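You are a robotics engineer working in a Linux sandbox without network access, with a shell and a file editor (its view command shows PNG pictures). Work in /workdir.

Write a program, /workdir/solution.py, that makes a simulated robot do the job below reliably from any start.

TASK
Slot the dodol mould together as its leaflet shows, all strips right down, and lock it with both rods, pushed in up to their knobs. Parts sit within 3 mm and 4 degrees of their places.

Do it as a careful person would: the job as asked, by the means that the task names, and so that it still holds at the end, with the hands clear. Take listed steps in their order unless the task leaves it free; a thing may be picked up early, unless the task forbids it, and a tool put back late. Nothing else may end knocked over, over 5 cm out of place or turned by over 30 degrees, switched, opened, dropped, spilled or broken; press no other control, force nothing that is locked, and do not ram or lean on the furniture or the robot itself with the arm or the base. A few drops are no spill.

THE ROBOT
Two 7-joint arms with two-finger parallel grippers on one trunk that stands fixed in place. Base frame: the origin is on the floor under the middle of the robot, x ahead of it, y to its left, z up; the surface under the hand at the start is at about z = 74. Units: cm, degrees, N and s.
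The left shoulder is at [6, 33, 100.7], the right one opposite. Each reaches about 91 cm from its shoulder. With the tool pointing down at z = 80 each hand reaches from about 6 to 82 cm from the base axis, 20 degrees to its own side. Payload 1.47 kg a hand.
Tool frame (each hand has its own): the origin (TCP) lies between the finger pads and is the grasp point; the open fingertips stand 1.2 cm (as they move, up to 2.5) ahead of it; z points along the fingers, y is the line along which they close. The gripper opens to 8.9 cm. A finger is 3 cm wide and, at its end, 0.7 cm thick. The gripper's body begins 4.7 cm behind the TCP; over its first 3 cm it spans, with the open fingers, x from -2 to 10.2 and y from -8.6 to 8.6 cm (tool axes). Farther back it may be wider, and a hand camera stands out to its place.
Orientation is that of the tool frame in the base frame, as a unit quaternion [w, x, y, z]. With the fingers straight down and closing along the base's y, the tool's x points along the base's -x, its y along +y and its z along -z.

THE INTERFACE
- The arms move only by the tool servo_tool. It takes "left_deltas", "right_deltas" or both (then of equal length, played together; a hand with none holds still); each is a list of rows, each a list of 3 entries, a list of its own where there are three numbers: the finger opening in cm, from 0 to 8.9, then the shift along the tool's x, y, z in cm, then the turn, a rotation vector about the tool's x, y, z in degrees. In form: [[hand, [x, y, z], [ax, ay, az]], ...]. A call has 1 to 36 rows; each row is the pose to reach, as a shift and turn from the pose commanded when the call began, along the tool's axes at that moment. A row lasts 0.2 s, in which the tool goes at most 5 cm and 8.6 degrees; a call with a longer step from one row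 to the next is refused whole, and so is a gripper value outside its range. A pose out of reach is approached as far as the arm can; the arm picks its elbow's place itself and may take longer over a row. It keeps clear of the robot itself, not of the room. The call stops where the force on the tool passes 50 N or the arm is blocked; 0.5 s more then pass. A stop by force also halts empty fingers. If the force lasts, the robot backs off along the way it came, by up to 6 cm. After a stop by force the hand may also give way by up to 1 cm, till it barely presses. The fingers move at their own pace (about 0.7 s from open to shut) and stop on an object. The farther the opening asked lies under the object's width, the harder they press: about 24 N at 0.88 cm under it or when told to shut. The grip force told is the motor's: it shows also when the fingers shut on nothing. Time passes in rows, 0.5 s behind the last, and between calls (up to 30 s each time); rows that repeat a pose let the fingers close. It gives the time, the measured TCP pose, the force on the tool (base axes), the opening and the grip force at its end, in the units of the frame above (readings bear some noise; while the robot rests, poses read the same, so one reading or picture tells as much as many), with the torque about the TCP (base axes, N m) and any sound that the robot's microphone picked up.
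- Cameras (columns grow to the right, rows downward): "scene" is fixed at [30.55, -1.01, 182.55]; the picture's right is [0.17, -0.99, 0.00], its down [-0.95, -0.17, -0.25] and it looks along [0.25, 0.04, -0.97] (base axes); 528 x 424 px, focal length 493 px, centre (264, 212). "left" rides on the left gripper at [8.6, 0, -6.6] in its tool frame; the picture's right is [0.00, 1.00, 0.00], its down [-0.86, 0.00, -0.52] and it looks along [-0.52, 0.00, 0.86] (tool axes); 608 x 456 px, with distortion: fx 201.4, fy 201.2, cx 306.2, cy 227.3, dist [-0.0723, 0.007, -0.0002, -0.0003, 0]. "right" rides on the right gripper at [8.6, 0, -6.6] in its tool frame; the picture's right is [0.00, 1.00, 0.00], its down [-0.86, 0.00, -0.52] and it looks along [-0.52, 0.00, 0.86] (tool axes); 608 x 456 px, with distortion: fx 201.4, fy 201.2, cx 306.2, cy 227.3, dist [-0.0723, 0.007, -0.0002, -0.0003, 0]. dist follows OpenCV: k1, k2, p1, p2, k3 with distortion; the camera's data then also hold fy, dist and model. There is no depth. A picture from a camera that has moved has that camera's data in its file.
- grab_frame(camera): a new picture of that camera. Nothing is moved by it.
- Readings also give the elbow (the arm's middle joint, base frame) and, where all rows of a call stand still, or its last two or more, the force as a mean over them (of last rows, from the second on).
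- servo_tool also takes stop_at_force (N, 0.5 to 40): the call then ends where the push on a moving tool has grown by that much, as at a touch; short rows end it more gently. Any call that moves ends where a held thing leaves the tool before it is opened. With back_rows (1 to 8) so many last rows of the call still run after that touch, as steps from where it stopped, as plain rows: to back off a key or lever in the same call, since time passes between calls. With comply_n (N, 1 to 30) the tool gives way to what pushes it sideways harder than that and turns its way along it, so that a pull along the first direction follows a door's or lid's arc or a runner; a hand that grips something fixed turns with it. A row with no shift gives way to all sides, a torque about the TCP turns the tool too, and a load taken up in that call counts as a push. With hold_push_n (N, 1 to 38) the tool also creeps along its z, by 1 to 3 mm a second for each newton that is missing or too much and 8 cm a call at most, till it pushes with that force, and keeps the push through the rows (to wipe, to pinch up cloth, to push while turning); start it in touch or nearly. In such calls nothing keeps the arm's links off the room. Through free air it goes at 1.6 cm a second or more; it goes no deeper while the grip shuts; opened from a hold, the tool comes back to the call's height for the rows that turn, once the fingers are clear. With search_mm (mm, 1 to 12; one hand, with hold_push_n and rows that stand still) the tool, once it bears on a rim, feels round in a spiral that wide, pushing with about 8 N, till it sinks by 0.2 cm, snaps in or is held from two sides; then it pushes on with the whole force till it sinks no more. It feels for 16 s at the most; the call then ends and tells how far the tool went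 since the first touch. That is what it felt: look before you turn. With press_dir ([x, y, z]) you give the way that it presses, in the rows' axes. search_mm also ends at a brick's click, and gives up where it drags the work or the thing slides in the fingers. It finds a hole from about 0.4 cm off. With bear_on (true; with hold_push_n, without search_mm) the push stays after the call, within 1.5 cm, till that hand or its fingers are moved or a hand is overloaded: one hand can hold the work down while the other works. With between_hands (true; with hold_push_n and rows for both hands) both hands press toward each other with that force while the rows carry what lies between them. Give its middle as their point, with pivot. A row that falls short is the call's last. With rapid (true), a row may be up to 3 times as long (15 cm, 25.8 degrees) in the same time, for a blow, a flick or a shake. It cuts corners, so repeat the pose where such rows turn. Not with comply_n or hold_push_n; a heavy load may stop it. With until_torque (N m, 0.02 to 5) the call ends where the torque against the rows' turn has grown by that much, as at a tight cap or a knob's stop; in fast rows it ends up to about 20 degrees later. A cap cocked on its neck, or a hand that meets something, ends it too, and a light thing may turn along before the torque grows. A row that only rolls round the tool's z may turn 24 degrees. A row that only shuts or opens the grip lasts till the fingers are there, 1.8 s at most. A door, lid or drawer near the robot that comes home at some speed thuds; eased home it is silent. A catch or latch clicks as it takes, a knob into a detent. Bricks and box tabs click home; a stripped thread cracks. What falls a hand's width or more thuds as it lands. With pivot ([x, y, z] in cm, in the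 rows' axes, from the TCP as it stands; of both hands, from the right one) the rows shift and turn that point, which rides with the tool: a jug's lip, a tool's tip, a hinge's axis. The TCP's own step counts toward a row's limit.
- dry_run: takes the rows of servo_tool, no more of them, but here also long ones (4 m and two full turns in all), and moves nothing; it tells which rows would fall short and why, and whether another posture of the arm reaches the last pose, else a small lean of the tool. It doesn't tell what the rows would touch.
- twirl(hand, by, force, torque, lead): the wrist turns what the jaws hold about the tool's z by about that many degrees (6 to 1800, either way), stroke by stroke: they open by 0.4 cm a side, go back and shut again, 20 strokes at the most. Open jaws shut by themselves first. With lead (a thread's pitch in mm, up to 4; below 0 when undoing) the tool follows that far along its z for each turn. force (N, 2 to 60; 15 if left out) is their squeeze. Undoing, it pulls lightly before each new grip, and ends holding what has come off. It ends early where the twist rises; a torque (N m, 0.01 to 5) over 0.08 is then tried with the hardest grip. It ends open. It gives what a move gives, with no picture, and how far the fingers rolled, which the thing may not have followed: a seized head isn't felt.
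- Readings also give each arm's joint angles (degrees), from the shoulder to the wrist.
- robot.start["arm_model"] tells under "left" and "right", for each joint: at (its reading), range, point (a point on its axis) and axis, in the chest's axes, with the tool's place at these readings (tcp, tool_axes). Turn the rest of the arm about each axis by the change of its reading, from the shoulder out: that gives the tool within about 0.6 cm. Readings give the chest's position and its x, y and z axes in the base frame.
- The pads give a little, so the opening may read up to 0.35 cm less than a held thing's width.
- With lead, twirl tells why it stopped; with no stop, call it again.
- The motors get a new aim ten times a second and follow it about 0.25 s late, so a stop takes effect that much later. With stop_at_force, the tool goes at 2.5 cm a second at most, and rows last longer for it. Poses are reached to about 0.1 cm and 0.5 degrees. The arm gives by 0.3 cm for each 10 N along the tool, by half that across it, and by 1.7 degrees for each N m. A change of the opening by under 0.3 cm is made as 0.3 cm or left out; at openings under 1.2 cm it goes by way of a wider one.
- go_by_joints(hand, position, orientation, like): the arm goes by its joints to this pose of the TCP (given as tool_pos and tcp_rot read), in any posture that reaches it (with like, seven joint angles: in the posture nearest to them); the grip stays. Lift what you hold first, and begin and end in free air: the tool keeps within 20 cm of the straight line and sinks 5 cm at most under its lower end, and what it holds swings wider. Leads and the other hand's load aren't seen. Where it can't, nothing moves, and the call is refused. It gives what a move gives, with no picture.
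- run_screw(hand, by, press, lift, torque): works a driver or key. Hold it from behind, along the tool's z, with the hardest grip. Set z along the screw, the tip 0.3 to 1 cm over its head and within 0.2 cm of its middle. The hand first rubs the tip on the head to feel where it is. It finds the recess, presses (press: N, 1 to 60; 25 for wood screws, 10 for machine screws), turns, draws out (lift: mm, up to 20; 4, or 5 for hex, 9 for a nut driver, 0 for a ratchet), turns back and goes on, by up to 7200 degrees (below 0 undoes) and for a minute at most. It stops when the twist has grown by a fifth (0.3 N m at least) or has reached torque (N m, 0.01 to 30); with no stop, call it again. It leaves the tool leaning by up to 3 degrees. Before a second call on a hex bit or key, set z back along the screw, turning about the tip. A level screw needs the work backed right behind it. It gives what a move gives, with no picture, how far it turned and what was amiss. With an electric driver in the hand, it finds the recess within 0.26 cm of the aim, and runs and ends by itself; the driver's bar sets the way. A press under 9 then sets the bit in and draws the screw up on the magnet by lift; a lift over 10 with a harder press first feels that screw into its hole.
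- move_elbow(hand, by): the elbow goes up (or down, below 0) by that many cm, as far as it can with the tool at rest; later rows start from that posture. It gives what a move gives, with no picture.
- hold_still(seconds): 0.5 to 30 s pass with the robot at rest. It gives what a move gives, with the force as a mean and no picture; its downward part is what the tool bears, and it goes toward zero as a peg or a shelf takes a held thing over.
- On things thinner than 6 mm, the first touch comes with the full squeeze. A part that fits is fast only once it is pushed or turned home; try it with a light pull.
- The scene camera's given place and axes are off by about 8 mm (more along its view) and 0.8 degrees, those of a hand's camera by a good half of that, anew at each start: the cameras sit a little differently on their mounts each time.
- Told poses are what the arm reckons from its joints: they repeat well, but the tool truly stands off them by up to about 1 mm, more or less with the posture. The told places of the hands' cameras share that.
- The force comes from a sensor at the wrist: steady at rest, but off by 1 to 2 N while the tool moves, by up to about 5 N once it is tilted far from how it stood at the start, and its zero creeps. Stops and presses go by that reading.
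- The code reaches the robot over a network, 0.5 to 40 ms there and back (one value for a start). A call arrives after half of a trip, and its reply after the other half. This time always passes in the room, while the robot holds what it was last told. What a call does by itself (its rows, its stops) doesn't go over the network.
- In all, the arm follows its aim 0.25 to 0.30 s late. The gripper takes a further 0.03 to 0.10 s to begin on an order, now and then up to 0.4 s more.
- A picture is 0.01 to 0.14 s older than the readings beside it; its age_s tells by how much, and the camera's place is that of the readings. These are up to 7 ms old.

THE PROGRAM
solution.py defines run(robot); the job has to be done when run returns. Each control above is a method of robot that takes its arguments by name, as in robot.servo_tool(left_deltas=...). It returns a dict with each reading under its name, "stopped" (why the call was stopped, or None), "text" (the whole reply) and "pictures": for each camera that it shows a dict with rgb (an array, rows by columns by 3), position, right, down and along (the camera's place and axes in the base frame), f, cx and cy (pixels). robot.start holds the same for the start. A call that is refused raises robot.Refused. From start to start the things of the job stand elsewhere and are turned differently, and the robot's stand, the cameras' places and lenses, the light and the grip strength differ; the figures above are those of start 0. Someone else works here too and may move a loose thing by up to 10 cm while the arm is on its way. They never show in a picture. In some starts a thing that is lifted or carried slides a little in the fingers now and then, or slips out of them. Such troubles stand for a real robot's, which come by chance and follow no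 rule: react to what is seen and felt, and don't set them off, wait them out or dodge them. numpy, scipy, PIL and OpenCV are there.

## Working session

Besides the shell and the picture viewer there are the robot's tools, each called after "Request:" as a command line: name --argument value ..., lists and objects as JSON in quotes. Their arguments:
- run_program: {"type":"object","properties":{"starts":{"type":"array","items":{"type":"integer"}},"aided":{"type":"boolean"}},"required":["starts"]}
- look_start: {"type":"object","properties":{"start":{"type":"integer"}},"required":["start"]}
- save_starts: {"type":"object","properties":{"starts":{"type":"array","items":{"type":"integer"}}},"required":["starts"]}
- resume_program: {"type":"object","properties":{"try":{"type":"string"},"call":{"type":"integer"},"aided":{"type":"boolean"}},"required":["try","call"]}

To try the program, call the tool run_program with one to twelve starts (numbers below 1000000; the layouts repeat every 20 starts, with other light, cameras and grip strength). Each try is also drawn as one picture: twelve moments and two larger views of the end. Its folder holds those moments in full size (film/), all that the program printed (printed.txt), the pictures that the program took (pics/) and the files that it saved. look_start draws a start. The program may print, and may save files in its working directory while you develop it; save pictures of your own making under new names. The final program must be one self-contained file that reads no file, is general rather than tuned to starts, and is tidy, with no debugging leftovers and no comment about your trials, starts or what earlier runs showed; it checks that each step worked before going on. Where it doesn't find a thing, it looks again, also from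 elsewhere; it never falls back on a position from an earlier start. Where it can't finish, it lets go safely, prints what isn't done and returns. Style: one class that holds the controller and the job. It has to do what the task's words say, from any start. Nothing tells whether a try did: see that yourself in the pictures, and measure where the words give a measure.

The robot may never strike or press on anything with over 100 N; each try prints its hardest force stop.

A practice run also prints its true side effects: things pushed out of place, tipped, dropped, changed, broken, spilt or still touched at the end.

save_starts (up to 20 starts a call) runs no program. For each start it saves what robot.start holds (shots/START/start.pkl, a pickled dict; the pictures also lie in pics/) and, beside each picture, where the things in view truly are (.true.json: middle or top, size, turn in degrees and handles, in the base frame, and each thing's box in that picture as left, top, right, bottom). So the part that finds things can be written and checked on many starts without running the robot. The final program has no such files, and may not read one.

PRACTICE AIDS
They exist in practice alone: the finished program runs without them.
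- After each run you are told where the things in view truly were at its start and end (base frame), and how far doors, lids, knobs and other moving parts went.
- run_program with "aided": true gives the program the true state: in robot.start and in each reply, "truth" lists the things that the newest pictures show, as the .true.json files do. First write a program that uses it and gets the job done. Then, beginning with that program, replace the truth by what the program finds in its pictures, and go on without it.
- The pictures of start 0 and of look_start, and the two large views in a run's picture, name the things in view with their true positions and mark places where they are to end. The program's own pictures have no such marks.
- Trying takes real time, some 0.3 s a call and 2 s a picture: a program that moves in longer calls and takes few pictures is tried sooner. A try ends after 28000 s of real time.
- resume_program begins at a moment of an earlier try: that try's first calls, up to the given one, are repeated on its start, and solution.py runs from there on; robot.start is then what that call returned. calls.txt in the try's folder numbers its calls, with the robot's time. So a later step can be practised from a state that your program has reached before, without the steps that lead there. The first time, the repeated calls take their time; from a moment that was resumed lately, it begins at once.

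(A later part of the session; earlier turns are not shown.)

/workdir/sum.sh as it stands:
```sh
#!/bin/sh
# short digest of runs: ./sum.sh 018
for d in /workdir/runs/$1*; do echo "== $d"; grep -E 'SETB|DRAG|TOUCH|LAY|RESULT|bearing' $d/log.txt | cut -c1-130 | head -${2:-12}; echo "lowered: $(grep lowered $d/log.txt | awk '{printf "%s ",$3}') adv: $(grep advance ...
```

```bash
cd /workdir; ./sum.sh 022 8 | cut -c1-150; awk '/^5[0-9][0-9]\./{f=1} f' runs/022_start52/log.txt | grep -v "view \|survey long\|survey base\|survey rod\|astray" | cut -c1-150 | head -70
```

```text
== /workdir/runs/022_start41
208.1 SETBACK the left arm was stopped: stopped in row 21 (left hand): the arm was blocked (arm near the other arm); the commanded
767.4 RESULT []
lowered: 1.62 0.04 0.02 0.01 -0.03 0.02 -0.01 0.04 0.03 -0.02  adv: 0.06 0.40 0.02 0.32  767.4 cpu 59
== /workdir/runs/022_start44
283.3 SETBACK a short wall slipped out of the fingers
398.6 SETBACK the short wall does not go down
504.0    bearing [-0.11 -0.2  -0.  ] [-3.0, -0.2, 6.2]
505.4 DRAG short wall [-0.  1.  0.]
505.4 TOUCH right [ 55.12 -17.67  82.   180.     0.     0.  ] 4.4999999999999964
514.8 SETBACK a short wall had to be drawn into the open
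1048.3 RESULT []
lowered: 0.02 0.01 -0.03 0.03 3.58 3.47 3.43 1.33 0.05 -0.02 -0.05 -0.01 -0.00  adv: 0.04 0.32 -0.01 0.37  1048.3 cpu 103
== /workdir/runs/022_start48
756.3 RESULT []
lowered: 0.03 -0.01 0.01 0.02 -0.00 0.02 0.01 0.03 0.03  adv: -0.03 0.31 0.03 0.46  756.3 cpu 58
== /workdir/runs/022_start51
332.8    bearing [0.15 0.09 0.  ] [-0.4, 2.6, 4.6]
334.2 DRAG short wall [-0.98 -0.19  0.  ]
334.2 TOUCH left [  33.93  -25.5    82.    142.8  -109.58   -0.  ] 4.4999999999999964
343.7 SETBACK a short wall had to be drawn into the open
840.2 RESULT []
lowered: -0.01 0.80 0.01 0.02 -0.00 -0.03 -0.02 -0.02 0.01 0.02  adv: 0.03 0.36 -0.02 0.31  840.2 cpu 76
== /workdir/runs/022_start52
198.5 SETBACK a long divider slipped out of the fingers
271.8 SETBACK a long divider slipped out of the fingers
474.0 SETBACK a short wall slipped out of the fingers
512.3 DRAG short wall [-0. -1.  0.]
512.3 TOUCH right [ 54.27 -18.62  85.41 180.     0.     0.  ] 3.2904019172158625
537.8 SETBACK a short wall had to be drawn into the open
587.2 DRAG short wall [-0.03 -1.    0.  ]
587.2 TOUCH right [ 54.08 -20.36  84.23 180.     0.     0.  ] 4.496095398132663
lowered: 0.00 0.01 1.36 -0.02 0.02 0.05  adv:  909.5 cpu 170
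== /workdir/runs/022_start54
162.7 SETBACK a long wall slipped out of the fingers
504.9 SETBACK a short divider slipped out of the fingers
866.5 RESULT []
lowered: 0.00 0.02 0.01 0.03 1.52 0.02 -0.01 0.01 0.03 0.05  adv: 0.16 0.33 0.13 0.32  866.5 cpu 89
== /workdir/runs/022_start55
125.9 SETBACK a long wall slipped out of the fingers
255.2 SETBACK a long wall slipped out of the fingers
534.0 SETBACK a short wall slipped out of the fingers
966.1 RESULT []
lowered: -0.01 1.10 0.03 -0.00 -0.01 0.02 -0.03 0.02 -0.01 0.02  adv: -0.00 0.36 -0.07 0.37  966.1 cpu 121
== /workdir/runs/022_start56
733.8 RESULT []
lowered: -0.03 -0.01 -0.01 0.01 1.86 -0.01 0.02 -0.00 -0.01 0.01  adv: -0.04 0.38 -0.03 0.33  733.8 cpu 60
== /workdir/runs/022_start58
163.8 SETBACK the fingers did not get down round the long wall
796.7 RESULT []
lowered: -0.02 0.03 0.02 -0.01 0.57 -0.01 -0.01 0.00 0.01 -0.00  adv: -0.02 0.30 0.02 0.37  796.7 cpu 80
== /workdir/runs/022_start59
750.3 RESULT []
lowered: -0.02 0.03 0.03 0.02 0.01 -0.05 0.01 0.03 0.02  adv: 0.01 0.32 0.02 0.35  750.3 cpu 57
500.3   pic 85 right call 248
503.4   pic 86 right call 250
507.4   pic 87 right call 252
512.3   pic 88 right call 254
512.3    misfit 186 0.27 0.38 [-0.   -0.21 -0.23 -0.   -0.19 -0.09]
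512.3    misfit 201 0.19 0.04 [-0.29  0.01 -0.14 -0.29 -0.01 -0.26]
512.3    misfit 181 0.18 0.03 [ 0.12 -0.04 -0.26  0.12 -0.04 -0.14]
512.3    misfit 267 0.19 0.06 [ 0.35  0.03  0.18  0.35 -0.09  0.01]
512.3    misfit 265 0.36 0.00 [ 0.06  0.08 -0.19  0.06  0.12 -0.14]
512.3    misfit 296 0.33 0.00 [ 0.52 -0.32 -0.17  0.52 -0.21 -0.13]
512.3   survey short wall [54.86 22.17 77.5 ] yaw 7.7 tilt 0 share 0.00 BAD [-0.14  0.07 -3.9 ] tilt 1
512.3   survey short wall [ 54.27 -18.62  77.91] yaw -0.2 tilt 1 share 0.56 
512.3   survey short divider [ 53.74 -26.6   76.97] yaw 178.3 tilt 1 share 0.62 BAD [-0.26  0.    0.07] tilt 0
512.3   survey short divider [ 53.9  -17.39  76.97] yaw 178.3 tilt 0 share 0.69 BAD [-0.3   0.01  0.07] tilt 0
512.3   survey short divider [54.46 -8.18 76.9 ] yaw 178.3 tilt 1 share 0.53 
512.3 DRAG short wall [-0. -1.  0.]
512.3 TOUCH right [ 54.27 -18.62  85.41 180.     0.     0.  ] 3.2904019172158625
537.8 SETBACK a short wall had to be drawn into the open
549.8   pic 89 left call 264
555.4   pic 90 left call 267
558.9   pic 91 left call 269
563.0   pic 92 left call 271
567.7   pic 93 right call 273
570.7   pic 94 right call 275
570.7 UNWIND right [109.3, -2.8, -61.5, 134.0, -43.4, 49.6, 107.3]
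579.3    unwound [-7.9, 5.3, -8.7, 108.6, 1.1, 66.1, -17.1]
582.3   pic 95 right call 280
587.2   pic 96 right call 282
587.2    misfit 198 0.26 0.32 [ 0.02 -0.29  0.01  0.02 -0.29 -0.01]
587.2    misfit 222 0.17 0.04 [ 0.25  0.03 -0.1   0.25  0.02 -0.16]
587.2    misfit 229 0.19 0.03 [ 0.02 -0.03 -0.19  0.02 -0.14 -0.14]
587.2    misfit 198 0.15 0.05 [ 0.05  0.01 -0.25  0.04 -0.09  0.23]
587.2    misfit 310 0.35 0.00 [-1.03  0.18 -0.21 -1.03  0.26 -0.24]
587.2    misfit 343 0.35 0.00 [ 0.26 -0.12 -0.31  0.26 -0.13 -0.02]
587.2   survey short wall [54.92 22.13 77.5 ] yaw 7.9 tilt 0 share 0.00 BAD [-0.08  0.03 -3.9 ] tilt 1
587.2   survey short wall [ 54.08 -20.36  76.73] yaw 178.1 tilt 90 share 0.45 
587.2   survey short divider [ 53.89 -17.44  76.94] yaw 178.3 tilt 0 share 0.65 BAD [-0.31 -0.04  0.04] tilt 0
587.2   survey short divider [ 53.71 -26.63  76.98] yaw 178.4 tilt 1 share 0.64 BAD [-0.29 -0.03  0.08] tilt 0
587.2   survey short divider [54.22 -8.23 76.9 ] yaw 178.3 tilt 0 share 0.58 BAD [-0.18 -0.03 -0.  ] tilt 0
587.2 DRAG short wall [-0.03 -1.    0.  ]
587.2 TOUCH right [ 54.08 -20.36  84.23 180.     0.     0.  ] 4.496095398132663
614.1 SETBACK a short wall had to be drawn into the open
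615.1 UNWIND left [58.1, -38.2, -100.1, 113.0, -8.6, 59.1, -85.3]
622.4    unwound [-6.4, 5.5, -10.4, 108.3, 1.3, 66.4, -17.2]
630.2   pic 97 left call 294
634.9   pic 98 left call 296
638.4   pic 99 left call 298
642.2   pic 100 left call 300
646.7   pic 101 right call 302
649.8   pic 102 right call 304
653.8   pic 103 right call 306
658.5   pic 104 right call 308
658.5    misfit 163 0.26 0.33 [ 0.24 -0.13 -0.01  0.24 -0.22 -0.12]
658.5    misfit 217 0.21 0.03 [ 0.38 -0.05 -0.21  0.38 -0.06 -0.14]
658.5    misfit 184 0.19 0.03 [ 0.34 -0.06 -0.24  0.34 -0.05 -0.21]
658.5    misfit 173 0.17 0.03 [-0.17 -0.08 -0.24 -0.18 -0.03 -0.24]
658.5    misfit 269 0.35 0.00 [ 0.47  0.1  -0.1   0.47  0.12 -0.13]
658.5    misfit 263 0.31 0.00 [ 0.14 -0.09 -0.08  0.14 -0.32 -0.12]
658.5   survey short wall [54.88 22.2  77.5 ] yaw 7.7 tilt 0 share 0.00 BAD [-0.12  0.1  -3.9 ] tilt 1
658.5   survey short wall [ 54.21 -21.01  76.72] yaw 178.1 tilt 91 share 0.48 
658.5   survey short divider [ 54.24 -17.46  76.91] yaw 178.3 tilt 0 share 0.62 
658.5   survey short divider [ 53.79 -26.66  76.96] yaw 178.4 tilt 1 share 0.62 BAD [-0.21  0.04  0.06] tilt 0
658.5   survey short divider [54.47 -8.26 76.88] yaw 178.4 tilt 0 share 0.55 
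658.5 DRAG short wall [-0.03 -1.    0.  ]
658.5 TOUCH right [ 54.21 -21.01  84.22 180.     0.     0.  ] 4.4909496623214835
685.3 SETBACK a short wall had to be drawn into the open
697.1   pic 105 left call 318
701.9   pic 106 left call 320
705.6   pic 107 left call 322
709.7   pic 108 left call 324
```

View /workdir/runs/022_start52/film.png

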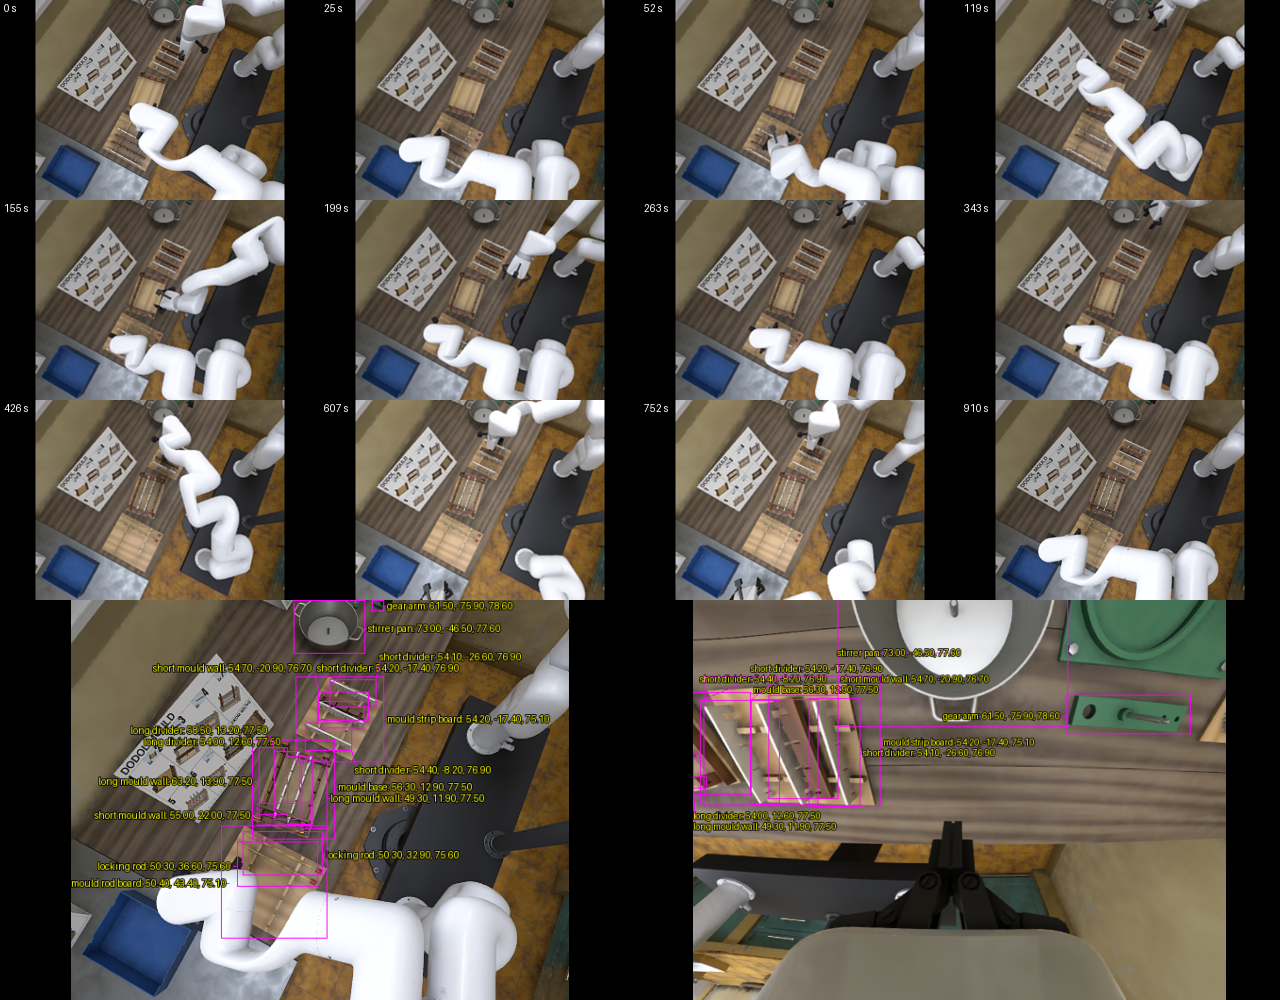

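```bash
cd /workdir; wc -l src/*; cat src/a_head.py
```

```text
  370 src/a_head.py
  337 src/b_vision.py
  127 src/c_plan.py
  807 src/d_job.py
   40 src/z_dev.py
 1681 total
"""Slot the dodol mould together in the leaflet's order and lock it with both rods.

Lengths are in cm, angles in degrees, and poses are 4 x 4 matrices in the robot's base frame.
Things are found by their colour and then measured by fitting their edges in the hand cameras'
pictures. One hand carries a part while the other watches it from the side.
"""
from itertools import islice, product

import cv2
import numpy as np
from scipy.ndimage import grey_dilation
from scipy.optimize import least_squares
from scipy.spatial.transform import Rotation

# The robot.
HANDS = ("left", "right")
OTHER = {"left": "right", "right": "left"}
SIDE = {"left": 1, "right": -1}
SHOULDER = {"left": np.array([6, 33, 100.7]), "right": np.array([6, -33, 100.7])}
UPPER_ARM, FOREARM, FOREARM_KINK, WRIST_OFFSET, WRIST_TO_TCP = 29.8, 35.1, 0.22, 7.6, 24.7
ARM_RADIUS, FULL_REACH = 6.5, 64.2
WIDE_OPEN, FINGERTIP, FINGER_HALF_WIDTH = 8.9, 2.5, 1.5
TABLE, SAFE_HEIGHT, UP = 74.0, 83.0, np.array([0, 0, 1.0])

# The mould, in the base's own frame: x across, y toward the capped posts, z up from the table.
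FLOOR, COMB_TOP, POST_TOP = 1.8, 3.6, 6.9
POST_INNER, POST_OUTER, CAP_OUTER, HOLE_HEIGHT = 11.92, 13.2, 13.5, 5.75
LONG_WALL_AT, LONG_DIVIDER_AT, SHORT_WALL_AT, SHORT_DIVIDER_AT = 7.02, 2.255, 9.27, 4.51
WALL, DIVIDER, STRIP_HEIGHT, LONG, SHORT = 1.0, 0.5, 3.4, 23.1, 17.4
SLOT_PLAY, NOTCH_DEPTH, CHAMFER = 0.07, 1.74, 0.15
ROD, ROD_RADIUS, KNOB, KNOB_RADIUS = 28.1, 0.385, 2.0, 0.75

# How much wider than a part the fingers stand to take it, to let it go and to pass it on.
TAKING, LEAVING, PASSING = 1.6, 0.8, 3.0

# How far short of its place a part may sit and still count as right home.
HOME = 0.14

# How far ahead the base may stand before its far seats get hard to reach.
FAR_OFF = 60

# How many setbacks in a row are borne, and how many in all.
PATIENCE, MOST_SETBACKS = 7, 30

# The share of its edge points that a thing must show to count as seen.
SURE = 0.36

# The base plate's shade against the table's, and the grid on which things are sought.
PLATE_OVER_TABLE = np.array([0.02, 0.1, 0.35])
GRID, LYING_HEIGHTS = 0.3, np.arange(0.5, 7.5, 0.8)


class Setback(Exception):
    """A step did not work out."""


class Record:
    """A few named values."""

    def __init__(self, **values):
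        vars(self).update(values)


# ---------------------------------------------------------------- poses

def shift(x=0.0, y=0.0, z=0.0):
    pose = np.eye(4)
    pose[:3, 3] = x, y, z
    return pose


def twist(step):
    """The pose made of a shift and a rotation vector."""
    pose = shift(*step[:3])
    pose[:3, :3] = Rotation.from_rotvec(step[3:], degrees=True).as_matrix()
    return pose


def untwist(pose):
    return np.r_[pose[:3, 3], Rotation.from_matrix(pose[:3, :3]).as_rotvec(degrees=True)]


def turn(x=0.0, y=0.0, z=0.0):
    return twist(np.array([0, 0, 0, x, y, z], float))


def inv(pose):
    return np.linalg.inv(pose)


def carry(pose, points):
    return np.asarray(points) @ pose[:3, :3].T + pose[:3, 3]


def unit(vectors):
    return vectors / np.maximum(np.linalg.norm(vectors, axis=-1, keepdims=True), 1e-9)


def bearing(vector):
    return np.degrees(np.arctan2(vector[1], vector[0]))


def on_table(pose):
    return shift(*pose[:2, 3], TABLE) @ turn(z=bearing(pose[:, 0]))


def levelled(pose):
    """The nearest pose in which x is level and y or z stands upright."""
    roll = np.degrees(np.arctan2(pose[2, 1], pose[2, 2]))
    return shift(*pose[:3, 3]) @ turn(z=bearing(pose[:, 0])) @ turn(x=90 * round(roll / 90))


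def pointing(heading, lean):
    """A hand that points down, its camera toward `heading`, its wrist leaning back from there."""
    return turn(z=heading) @ turn(y=-lean) @ turn(x=180)


CAMERA = shift(8.6, 0, -6.6) @ turn(y=-31.2) @ turn(z=90)


def dot(a, b):
    return np.sum(a * b, axis=-1, keepdims=True)


def forearm_frame(wrist):
    """For a wrist's place from its shoulder, elbow up: the elbow, and the forearm's three axes."""
    reach, ahead = np.sqrt(dot(wrist, wrist)), unit(wrist * [1, 1, 0])
    fold = np.clip((FOREARM ** 2 + reach ** 2 - UPPER_ARM ** 2) / (2 * FOREARM * reach), -1, 1)
    rise = np.arcsin(wrist[..., 2:] / reach) - np.arccos(fold)
    along, beside = ahead * np.cos(rise - FOREARM_KINK) + UP * np.sin(rise - FOREARM_KINK), np.cross(UP, ahead)
    return wrist - FOREARM * (ahead * np.cos(rise) + UP * np.sin(rise)), along, beside, np.cross(beside, along)


def posture(hand, tools):
    """The arm, elbow up, for one or many poses of its hand: its reach and its wrist's angles."""
    axis = tools[..., :3, 2]
    flange = tools[..., :3, 3] - WRIST_TO_TCP * axis - SHOULDER[hand]
    along = unit(flange * [1, 1, 0])
    for _ in range(4):
        outward = unit(along - dot(along, axis) * axis)
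        wrist = flange - WRIST_OFFSET * outward
        elbow, along, beside, under = forearm_frame(wrist)
    bend, swing, roll = np.degrees([
        np.arccos(np.clip(dot(along, axis), -1, 1)), np.arctan2(dot(beside, axis), dot(under, axis)),
        np.arctan2(dot(outward, tools[..., :3, 1]), dot(outward, tools[..., :3, 0]))])[..., 0]
    return Record(reach=np.linalg.norm(wrist, axis=-1), bend=bend, swing=swing, roll=roll,
                  wrist=wrist + SHOULDER[hand], elbow=elbow + SHOULDER[hand])


def tool_pose(hand, wrist, bend, swing, roll):
    """The hand's pose for a posture of its arm."""
    _, along, beside, under = forearm_frame(wrist - SHOULDER[hand])
    pose = shift(*wrist)
    pose[:3, :3] = np.column_stack([-under, -beside, along])
    return pose @ turn(z=swing) @ turn(y=-bend) @ shift(WRIST_OFFSET, 0, WRIST_TO_TCP) @ turn(z=-roll)


def comfort(hand, tools):
    """Near 1 where the arm takes a pose with ease, falling to 0 at the limits that it keeps to."""
    arm = posture(hand, tools)
    return np.min([(FULL_REACH - arm.reach) / 7, (arm.reach - 22) / 5, (arm.bend - 8) / 30,
                   (100 - np.abs(arm.swing)) / 35, (150 - np.abs(arm.roll)) / 40,
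                   np.ones_like(arm.reach)], axis=0) * (1 - np.abs(arm.roll) / 600)


# ---------------------------------------------------------------- shapes

def span(*ranges):
    """A box, as its lowest and its highest corner."""
    return np.sort(np.array(ranges, float), axis=1).T


def corners(boxes):
    return np.array([corner for box in boxes for corner in product(*np.transpose(box))])


def underside(pose, boxes):
    """The height of the lowest point of some boxes."""
    return pose[2, 3] + (boxes * pose[2, :3]).min(1).sum(1).min()


def slab(height):
    """All that lies under a height, as a pose and boxes."""
    return np.eye(4), np.array([span((0, 150), (-150, 150), (0, height))])


def extruded(profile, ends, axis=1):
    """The edges of a profile that is drawn out along x or y."""
    def point(across, height, end):
        return (end, across, height) if axis == 0 else (across, end, height)
    edges = []
    for here, there in zip(profile, profile[1:] + profile[:1]):
        edges += [(point(*here, end), point(*there, end)) for end in ends]
        edges.append([point(*here, end) for end in ends])
    return edges


def box_edges(box):
    (x0, y0, z0), (x1, y1, z1) = box
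    return extruded([(x0, z0), (x1, z0), (x1, z1), (x0, z1)], (y0, y1))


def comb(length, slots, bottom, floor, top, thickness):
    """The outline and the teeth of a bar with chamfered slots, given as (place, width)."""
    outline, teeth, start = [(-length / 2, bottom), (-length / 2, top)], [], -length / 2
    for place, width in sorted(slots):
        low, high = place - (width + SLOT_PLAY) / 2, place + (width + SLOT_PLAY) / 2
        outline += [(low - CHAMFER, top), (low, top - CHAMFER), (low, floor),
                    (high, floor), (high, top - CHAMFER), (high + CHAMFER, top)]
        teeth.append(span((start, low), thickness, (floor, top)))
        start = high
    teeth.append(span((start, length / 2), thickness, (floor, top)))
    return outline + [(length / 2, top), (length / 2, bottom)], teeth


def make_shape(name, edges, boxes, pattern, heights, colour=None, density=0, **more):
    """A thing's solid boxes, with points spread along its edges.

    Its pattern tells how it looks from above: for each colour, weighted patches (weight, x range,
    y range) that should or should not show it. They are sought at the heights given.
    """
    points, tangents = [], []
    for start, end in np.array(edges, float).reshape(-1, 2, 3):
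        length = np.linalg.norm(end - start)
        if length > 0.25:
            count = int(max(1.6 * np.sqrt(length), density * length) + 0.5)
            points += [start + (end - start) * (k + 0.5) / count for k in range(count)]
            tangents += [(end - start) / length] * count
    return Record(name=name, points=np.array(points), tangents=np.array(tangents),
                  boxes=np.array(boxes), pattern=pattern, heights=heights, colour=colour, **more)


LONG_SLOTS = [(side * place, width) for side in (-1, 1)
              for place, width in ((LONG_WALL_AT, WALL), (LONG_DIVIDER_AT, DIVIDER))]
SHORT_SLOTS = [(0, DIVIDER)] + [(side * place, width) for side in (-1, 1) for place, width
                                in ((SHORT_WALL_AT, WALL), (SHORT_DIVIDER_AT, DIVIDER))]


def skin(boxes):
    """Points spread over the faces of some boxes, with their normals and the areas they stand for."""
    points, normals, areas = [], [], []
    for (low, high), normal in product(boxes, np.vstack([np.eye(3), -np.eye(3)])):
        size = np.where(normal == 0, high - low, 1)
        counts = np.maximum(np.round(size / [0.4, 1, 0.8]) * (normal == 0), 1).astype(int)
        for cell in np.ndindex(*counts):
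            share = np.where(normal == 0, np.add(cell, 0.5) / counts, normal > 0)
            points.append(low + (high - low) * share + 0.02 * normal)
            normals.append(normal)
            areas.append(np.prod(size / counts))
    return np.array(points), np.array(normals), np.array(areas)


def strip_shape(name, length, width):
    """x runs along a strip and z is up: long ones are notched on top, short ones below."""
    half, faces = STRIP_HEIGHT / 2, (-width / 2, width / 2)
    slots, up = (SHORT_SLOTS, 1) if length == LONG else (LONG_SLOTS, -1)
    outline, teeth = comb(length, slots, -half, half - NOTCH_DEPTH, half, faces)
    boxes = np.sort(np.multiply(teeth + [span((-length / 2, length / 2), faces, (-half, half - NOTCH_DEPTH))],
                                [1, 1, up]), axis=1)
    colour, ends = "brown" if width == WALL else "white", (-length / 2, length / 2)
    patches = [(1, ends, faces), (-0.35, ends, (-2.8, -2)), (-0.35, ends, (2, 2.8)),
               (-0.2, (ends[0] - 2.5, ends[0] - 0.5), faces), (-0.2, (ends[1] + 0.5, ends[1] + 2.5), faces)]
    return make_shape(name, extruded([(x, up * z) for x, z in outline], faces), boxes, {colour: patches},
                      LYING_HEIGHTS, colour, 0.9, length=length, width=width, skin=skin(boxes))


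def base_shape():
    boxes = [span((-9.47, 9.47), (-14, 14), (0.35, FLOOR))]
    edges = box_edges(boxes[0])
    for end in (-1, 1):
        depth = (end * 10.51, end * 11.6)
        outline, teeth = comb(18.02, LONG_SLOTS, FLOOR, FLOOR, COMB_TOP, depth)
        bar = [(11.6, FLOOR), (13.42, FLOOR), (13.42, 3.81), (11.9, 3.81), (11.6, COMB_TOP)]
        edges += extruded(outline, depth) + extruded([(end * y, z) for y, z in bar], (-9, 9), 0)
        boxes += teeth + [span((-9, 9), (end * 11.6, end * 13.42), (FLOOR, COMB_TOP)),
                          span((-9, 9), (end * 11.9, end * 13.42), (FLOOR, 3.81))]
        for x in (-LONG_WALL_AT, LONG_WALL_AT):
            outer = CAP_OUTER if end > 0 else -POST_OUTER
            boxes.append(span((x - 1.09, x + 1.09), (end * POST_INNER, outer), (3.81, POST_TOP)))
            edges += box_edges(boxes[-1])
            rim = [(x + 0.51 * np.cos(a), HOLE_HEIGHT + 0.51 * np.sin(a))
                   for a in np.linspace(0, 2 * np.pi, 12)]
            for y in [POST_INNER] if end > 0 else [-POST_INNER, outer]:
                edges += [((a[0], y, a[1]), (b[0], y, b[1])) for a, b in zip(rim, rim[1:])]
    bars = [(0.5, (-9, 9), (-13.4, -10.5)), (0.5, (-9, 9), (10.5, 13.4)), (-0.5, (-9, 9), (-9, 9))]
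    return make_shape("base", edges, boxes, {"brown": bars, "tan": [(0.3, (-9, 9), (-9, 9))]}, [2.8])


def rod_shape():
    """x runs from the knob to the tip. A rod's outline depends on the view: see rod_outline."""
    boxes = [span((-ROD / 2, KNOB - ROD / 2), *[(-KNOB_RADIUS, KNOB_RADIUS)] * 2),
             span((KNOB - ROD / 2, ROD / 2), *[(-ROD_RADIUS, ROD_RADIUS)] * 2)]
    shaft, knob = boxes[1][:, 0], boxes[0][:, 0]
    pattern = {"yellow": [(0.7, shaft, (-0.3, 0.3)), (-0.3, shaft, (-1.6, -0.9)), (-0.3, shaft, (0.9, 1.6))],
               "red": [(0.8, knob, (-0.6, 0.6))]}
    return make_shape("rod", [], boxes, pattern, LYING_HEIGHTS, "yellow", length=ROD, width=2 * ROD_RADIUS,
                      skin=skin([span(shaft, (-0.15, 0.15), (-0.15, 0.15))]))


def rod_outline(eye):
    """Points and tangents of a rod's outline as it is seen from `eye`, in the rod's frame."""
    axis, toward = np.array([1.0, 0, 0]), unit(eye * [0, 1, 1])
    beside = np.cross(axis, toward)
    points, tangents = [], []
    for first, last, count, radius in ((KNOB + 0.8, ROD - 0.8, 30, ROD_RADIUS),
                                       (0.5, KNOB - 0.4, 5, KNOB_RADIUS)):
        near = min(radius / np.hypot(*eye[1:]), 1.0)
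        for x, side in product(np.linspace(first, last, count) - ROD / 2, (-1, 1)):
            points.append(x * axis + radius * (near * toward + side * np.sqrt(1 - near ** 2) * beside))
            tangents.append(axis)
    for x, outward in ((0.05 - ROD / 2, -1), (KNOB - 0.05 - ROD / 2, 1)):
        facing = (eye[0] - x) * outward > 0
        for angle in np.radians([-55, -40, -25, -10, 10, 25, 40, 55]):
            if not (facing and outward > 0):
                radial = np.cos(angle) * toward * (-1 if facing else 1) + np.sin(angle) * beside
                points.append(x * axis + (KNOB_RADIUS - 0.1) * radial)
                tangents.append(np.cross(axis, radial))
    points += [ROD / 2 * axis + aside * beside for aside in (-0.08, 0, 0.08)]
    return np.array(points), np.array(tangents + [beside] * 3)


def fingertip(gap):
    """How far the fingers' tips stand ahead of the tool's origin."""
    return np.interp(gap, [3.4, 5, 7, WIDE_OPEN], [FINGERTIP, 2.3, 1.9, 1.22])


def hand_boxes(gap):
    """The gripper with its camera, in the tool's frame. The fingers' tips come first."""
    tip, wide = fingertip(gap), (-FINGER_HALF_WIDTH, FINGER_HALF_WIDTH)
    boxes = [span(wide, (side * gap / 2, side * (gap / 2 + thick)), (tip - near, tip - far))
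             for thick, near, far in ((0.68, 0, 0.9), (1.25, 0.9, 3.9), (1.8, 3.9, 4.8),
                                      (3.2, 4.8, 5.6), (4.9, 5.6, 9)) for side in (-1, 1)]
    return np.array(boxes + [span((-2.8, 2.8), (-5.2, 5.2), (-4.1, -7)),
                             span((-6.5, 4), (-5.2, 5.2), (-7, -20)),
                             span((6.9, 10.3), (-1.7, 1.7), (-4.7, -10))])


def clearance(pose_a, boxes_a, pose_b, boxes_b):
    """For each box of the first set, the least gap to the second; below zero they overlap."""
    axes_a, axes_b = pose_a[:3, :3].T, pose_b[:3, :3].T
    crossed = np.cross(axes_a[:, None], axes_b[None]).reshape(9, 3)
    axes = np.vstack([axes_a, axes_b, unit(crossed[np.linalg.norm(crossed, axis=1) > 0.02])]).T
    middle_a, middle_b = (carry(pose, boxes.mean(1)) @ axes
                          for pose, boxes in ((pose_a, boxes_a), (pose_b, boxes_b)))
    half_a = (boxes_a[:, 1] - boxes_a[:, 0]) / 2 @ np.abs(axes_a @ axes)
    half_b = (boxes_b[:, 1] - boxes_b[:, 0]) / 2 @ np.abs(axes_b @ axes)
    return (np.abs(middle_a[:, None] - middle_b) - half_a[:, None] - half_b).max(2).min(1)


def distance(points, pose, boxes):
    """The least distance from some points to some boxes."""
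    points = carry(inv(pose), points)[:, None]
    return np.linalg.norm(points - np.clip(points, boxes[:, 0], boxes[:, 1]), axis=2).min()


def hidden(eye, points, pose, boxes, margin):
    """Which points lie behind the boxes, grown by a margin, as they are seen from `eye`."""
    local = inv(pose)
    points = carry(local, points).astype(np.float32)[:, None]
    ray = carry(local, eye).astype(np.float32) - points
    ray[np.abs(ray) < 1e-6] = 1e-6
    low, high = (boxes[:, 0] - margin - points) / ray, (boxes[:, 1] + margin - points) / ray
    enters, leaves = np.minimum(low, high).max(2), np.maximum(low, high).min(2)
    return ((enters < leaves) & (leaves > 0) & (enters < 1)).any(1)


TRUNK = span((-30, 19), (-45, 45), (0, 200))
BASE, LOCKING_ROD = base_shape(), rod_shape()
LONG_WALL, LONG_DIVIDER = strip_shape("long wall", LONG, WALL), strip_shape("long divider", LONG, DIVIDER)
SHORT_WALL, SHORT_DIVIDER = strip_shape("short wall", SHORT, WALL), strip_shape("short divider", SHORT, DIVIDER)
```

```bash
cd /workdir; cat src/c_plan.py
```

```text
# ---------------------------------------------------------------- planning

def ways_to_grip(shape):
    """A hand's poses in a part's frame, each with its cost and the width that it spans.

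    A strip is best taken at its middle. A rod is best taken nearer its tip, with the camera that
    way too, which leaves room for the other hand at the knob.
    """
    rod = shape is LOCKING_ROD
    if rod:
        sides = [(roll, 0, 2 * ROD_RADIUS, (0.8, 0.5, 0.25)) for roll in range(0, 360, 20)]
        spots = [3.5, 1.8, 0, -1.8, -3.5, 10, -10]
    else:
        sides = [(roll, STRIP_HEIGHT / 2, shape.width, (1.9, 1.4, 1.0)) for roll in (0, 180)]
        sides += [(roll, shape.width / 2, STRIP_HEIGHT, (shape.width + 0.7, shape.width - 0.15)) for roll in (90, 270)]
        spots = [x for x in np.arange(-4, 5) * (LONG_WALL_AT + LONG_DIVIDER_AT) / 4
                 if abs(x) < shape.length / 2 - FINGER_HALF_WIDTH]
    ways = []
    for (roll, surface, width, depths), heading, lean in product(sides, (0, 180), (0, 12, 24, 36, 48, -15)):
        hand, rolled = pointing(heading, lean) @ shift(z=-FINGERTIP), turn(x=roll)
        ahead, sine = np.cos(np.radians(heading)), np.sin(np.radians(abs(lean)))
        for (rank, depth), x in product(enumerate(depths), spots):
            if lean == 0 or depth > FINGER_HALF_WIDTH * sine:
                tip = x + ahead * (depth + FINGER_HALF_WIDTH * sine) * np.tan(np.radians(lean)) / 2
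                awkward = abs(x - spots[0]) / 7 + heading / 400 if rod else abs(x) / 7
                ways.append((awkward + abs(lean) / 50 + rank / 2, width, rolled @ shift(tip, 0, surface - depth) @ hand))
        if rod and heading == 0 and 0 <= lean <= 36:
            tip = KNOB - ROD / 2 - 0.3 - FINGER_HALF_WIDTH * np.cos(np.radians(lean))
            ways.append((2 + lean / 50, 2 * KNOB_RADIUS, rolled @ shift(tip, 0, -1.1) @ hand))
    costs, widths, grips = map(np.array, zip(*ways))
    return Record(costs=costs, widths=widths, grips=grips)


def seats():
    """Each part's shape and its pose on the base, in the leaflet's order."""
    middle = FLOOR + STRIP_HEIGHT / 2
    lengthways = [(LONG_WALL, LONG_WALL_AT), (LONG_WALL, -LONG_WALL_AT),
                  (LONG_DIVIDER, LONG_DIVIDER_AT), (LONG_DIVIDER, -LONG_DIVIDER_AT)]
    crossways = [(SHORT_WALL, SHORT_WALL_AT), (SHORT_WALL, -SHORT_WALL_AT), (SHORT_DIVIDER, SHORT_DIVIDER_AT),
                 (SHORT_DIVIDER, 0), (SHORT_DIVIDER, -SHORT_DIVIDER_AT)]
    places = [(shape, shift(x, 0, middle) @ turn(z=90)) for shape, x in lengthways]
    places += [(shape, shift(0, y, middle)) for shape, y in crossways]
    places += [(LOCKING_ROD, shift(x, ROD / 2 - KNOB - POST_OUTER, HOLE_HEIGHT) @ turn(z=90))
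               for x in (LONG_WALL_AT, -LONG_WALL_AT)]
    return [Record(shape=shape, seat=seat, pose=None, done=False) for shape, seat in places]


def alike(shape):
    """The turns that leave a part looking the same."""
    if shape is LOCKING_ROD:
        return np.array([turn(x=angle) for angle in range(0, 360, 10)])
    return np.array([turn(), turn(z=180)])


def way_in(shape):
    """Where a part starts on its way into its seat, as a shift in the seat's frame."""
    return shift(x=KNOB - ROD - 1.5) if shape is LOCKING_ROD else shift(z=POST_TOP - FLOOR + 0.8)


def ends(shape):
    return np.array([[-shape.length / 2, 0, 0], [shape.length / 2, 0, 0]])


def meeting_places(middle):
    """Poses over the table in which a part may go from one hand to the other."""
    turns = np.array([turn(z=yaw) @ turn(x=roll) for yaw in range(0, 360, 15) for roll in range(0, 360, 15)])
    return np.concatenate([shift(min(middle[0], 62) + ahead, middle[1] / 2, 92) @ turns for ahead in (0, -6)])


def strain(hand, tools, later, steepest=50):
    """The cost of holding a hand in each of some poses, and then in others; endless where it cannot."""
    ease = np.minimum(comfort(hand, tools), comfort(hand, later))
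    upright = -tools[..., 2, 2] > np.cos(np.radians(steepest))
    return np.where((ease > 0) & upright, 1 - ease + 2 * np.abs(tools[..., 2, 1]), np.inf)


def cheapest(costs):
    """The indices of the costs that are not endless, the lowest first."""
    return np.argsort(costs)[:np.isfinite(costs).sum()]


def cheapest_pairs(costs):
    """The rows and columns of a table's costs that are not endless, the lowest first."""
    return zip(*np.unravel_index(cheapest(costs.ravel()), costs.shape))


def arm_balls(hand, tool):
    """The middles of balls that cover an arm from its gripper to its elbow."""
    arm = posture(hand, tool)
    return np.vstack([carry(tool, [[0, 0, -18], [0, 0, -WRIST_TO_TCP]]), np.linspace(arm.wrist, arm.elbow, 4)])


def arms_gap(hand, solids, other_solids):
    """The gap between the two arms. Their solids, as (pose, boxes), begin with the grippers."""
    balls, other_balls = arm_balls(hand, solids[0][0]), arm_balls(OTHER[hand], other_solids[0][0])
    return min(np.linalg.norm(balls[:, None] - other_balls, axis=2).min() - 2 * ARM_RADIUS,
               *(distance(balls, *solid) - ARM_RADIUS for solid in other_solids),
               *(distance(other_balls, *solid) - ARM_RADIUS for solid in solids),
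               *(clearance(*mine, *theirs).min() for mine in solids for theirs in other_solids))


def glide(start, goal, stride=2.5):
    """Even steps on the straight way from one pose to another."""
    way = untwist(inv(start) @ goal)
    count = int(max(np.linalg.norm(way[:3]) / stride, np.linalg.norm(way[3:]) / 8)) + 1
    return [start @ twist(way * share) for share in np.arange(1, count + 1) / count]


def through(poses):
    """The longest steps that the arm takes, from the first of some poses through all the others."""
    return [step for start, goal in zip(poses, poses[1:]) for step in glide(start, goal, 4.6)]


def sweep(hand, start, goal, bulge):
    """Steps from one pose to another, in which the wrist's angles change evenly and its way bulges."""
    first, last = (np.r_[arm.wrist, arm.bend, arm.swing, arm.roll] for arm in (posture(hand, start), posture(hand, goal)))
    count = int(np.abs((last - first) / [3.5, 3.5, 3.5, 6, 6, 7]).max() + np.linalg.norm(bulge)) + 1
    states = [first + share * (last - first) + 4 * share * (1 - share) * np.r_[bulge, 0, 0, 0]
              for share in np.arange(1, count) / count]
    return through([start] + [tool_pose(hand, state[:3], *state[3:]) for state in states] + [goal])


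def patch(pose, half_x, half_y, height):
    """A grid of points on a level rectangle."""
    return carry(pose, list(product(np.linspace(-half_x, half_x, 15), np.linspace(-half_y, half_y, 15), [height])))
```

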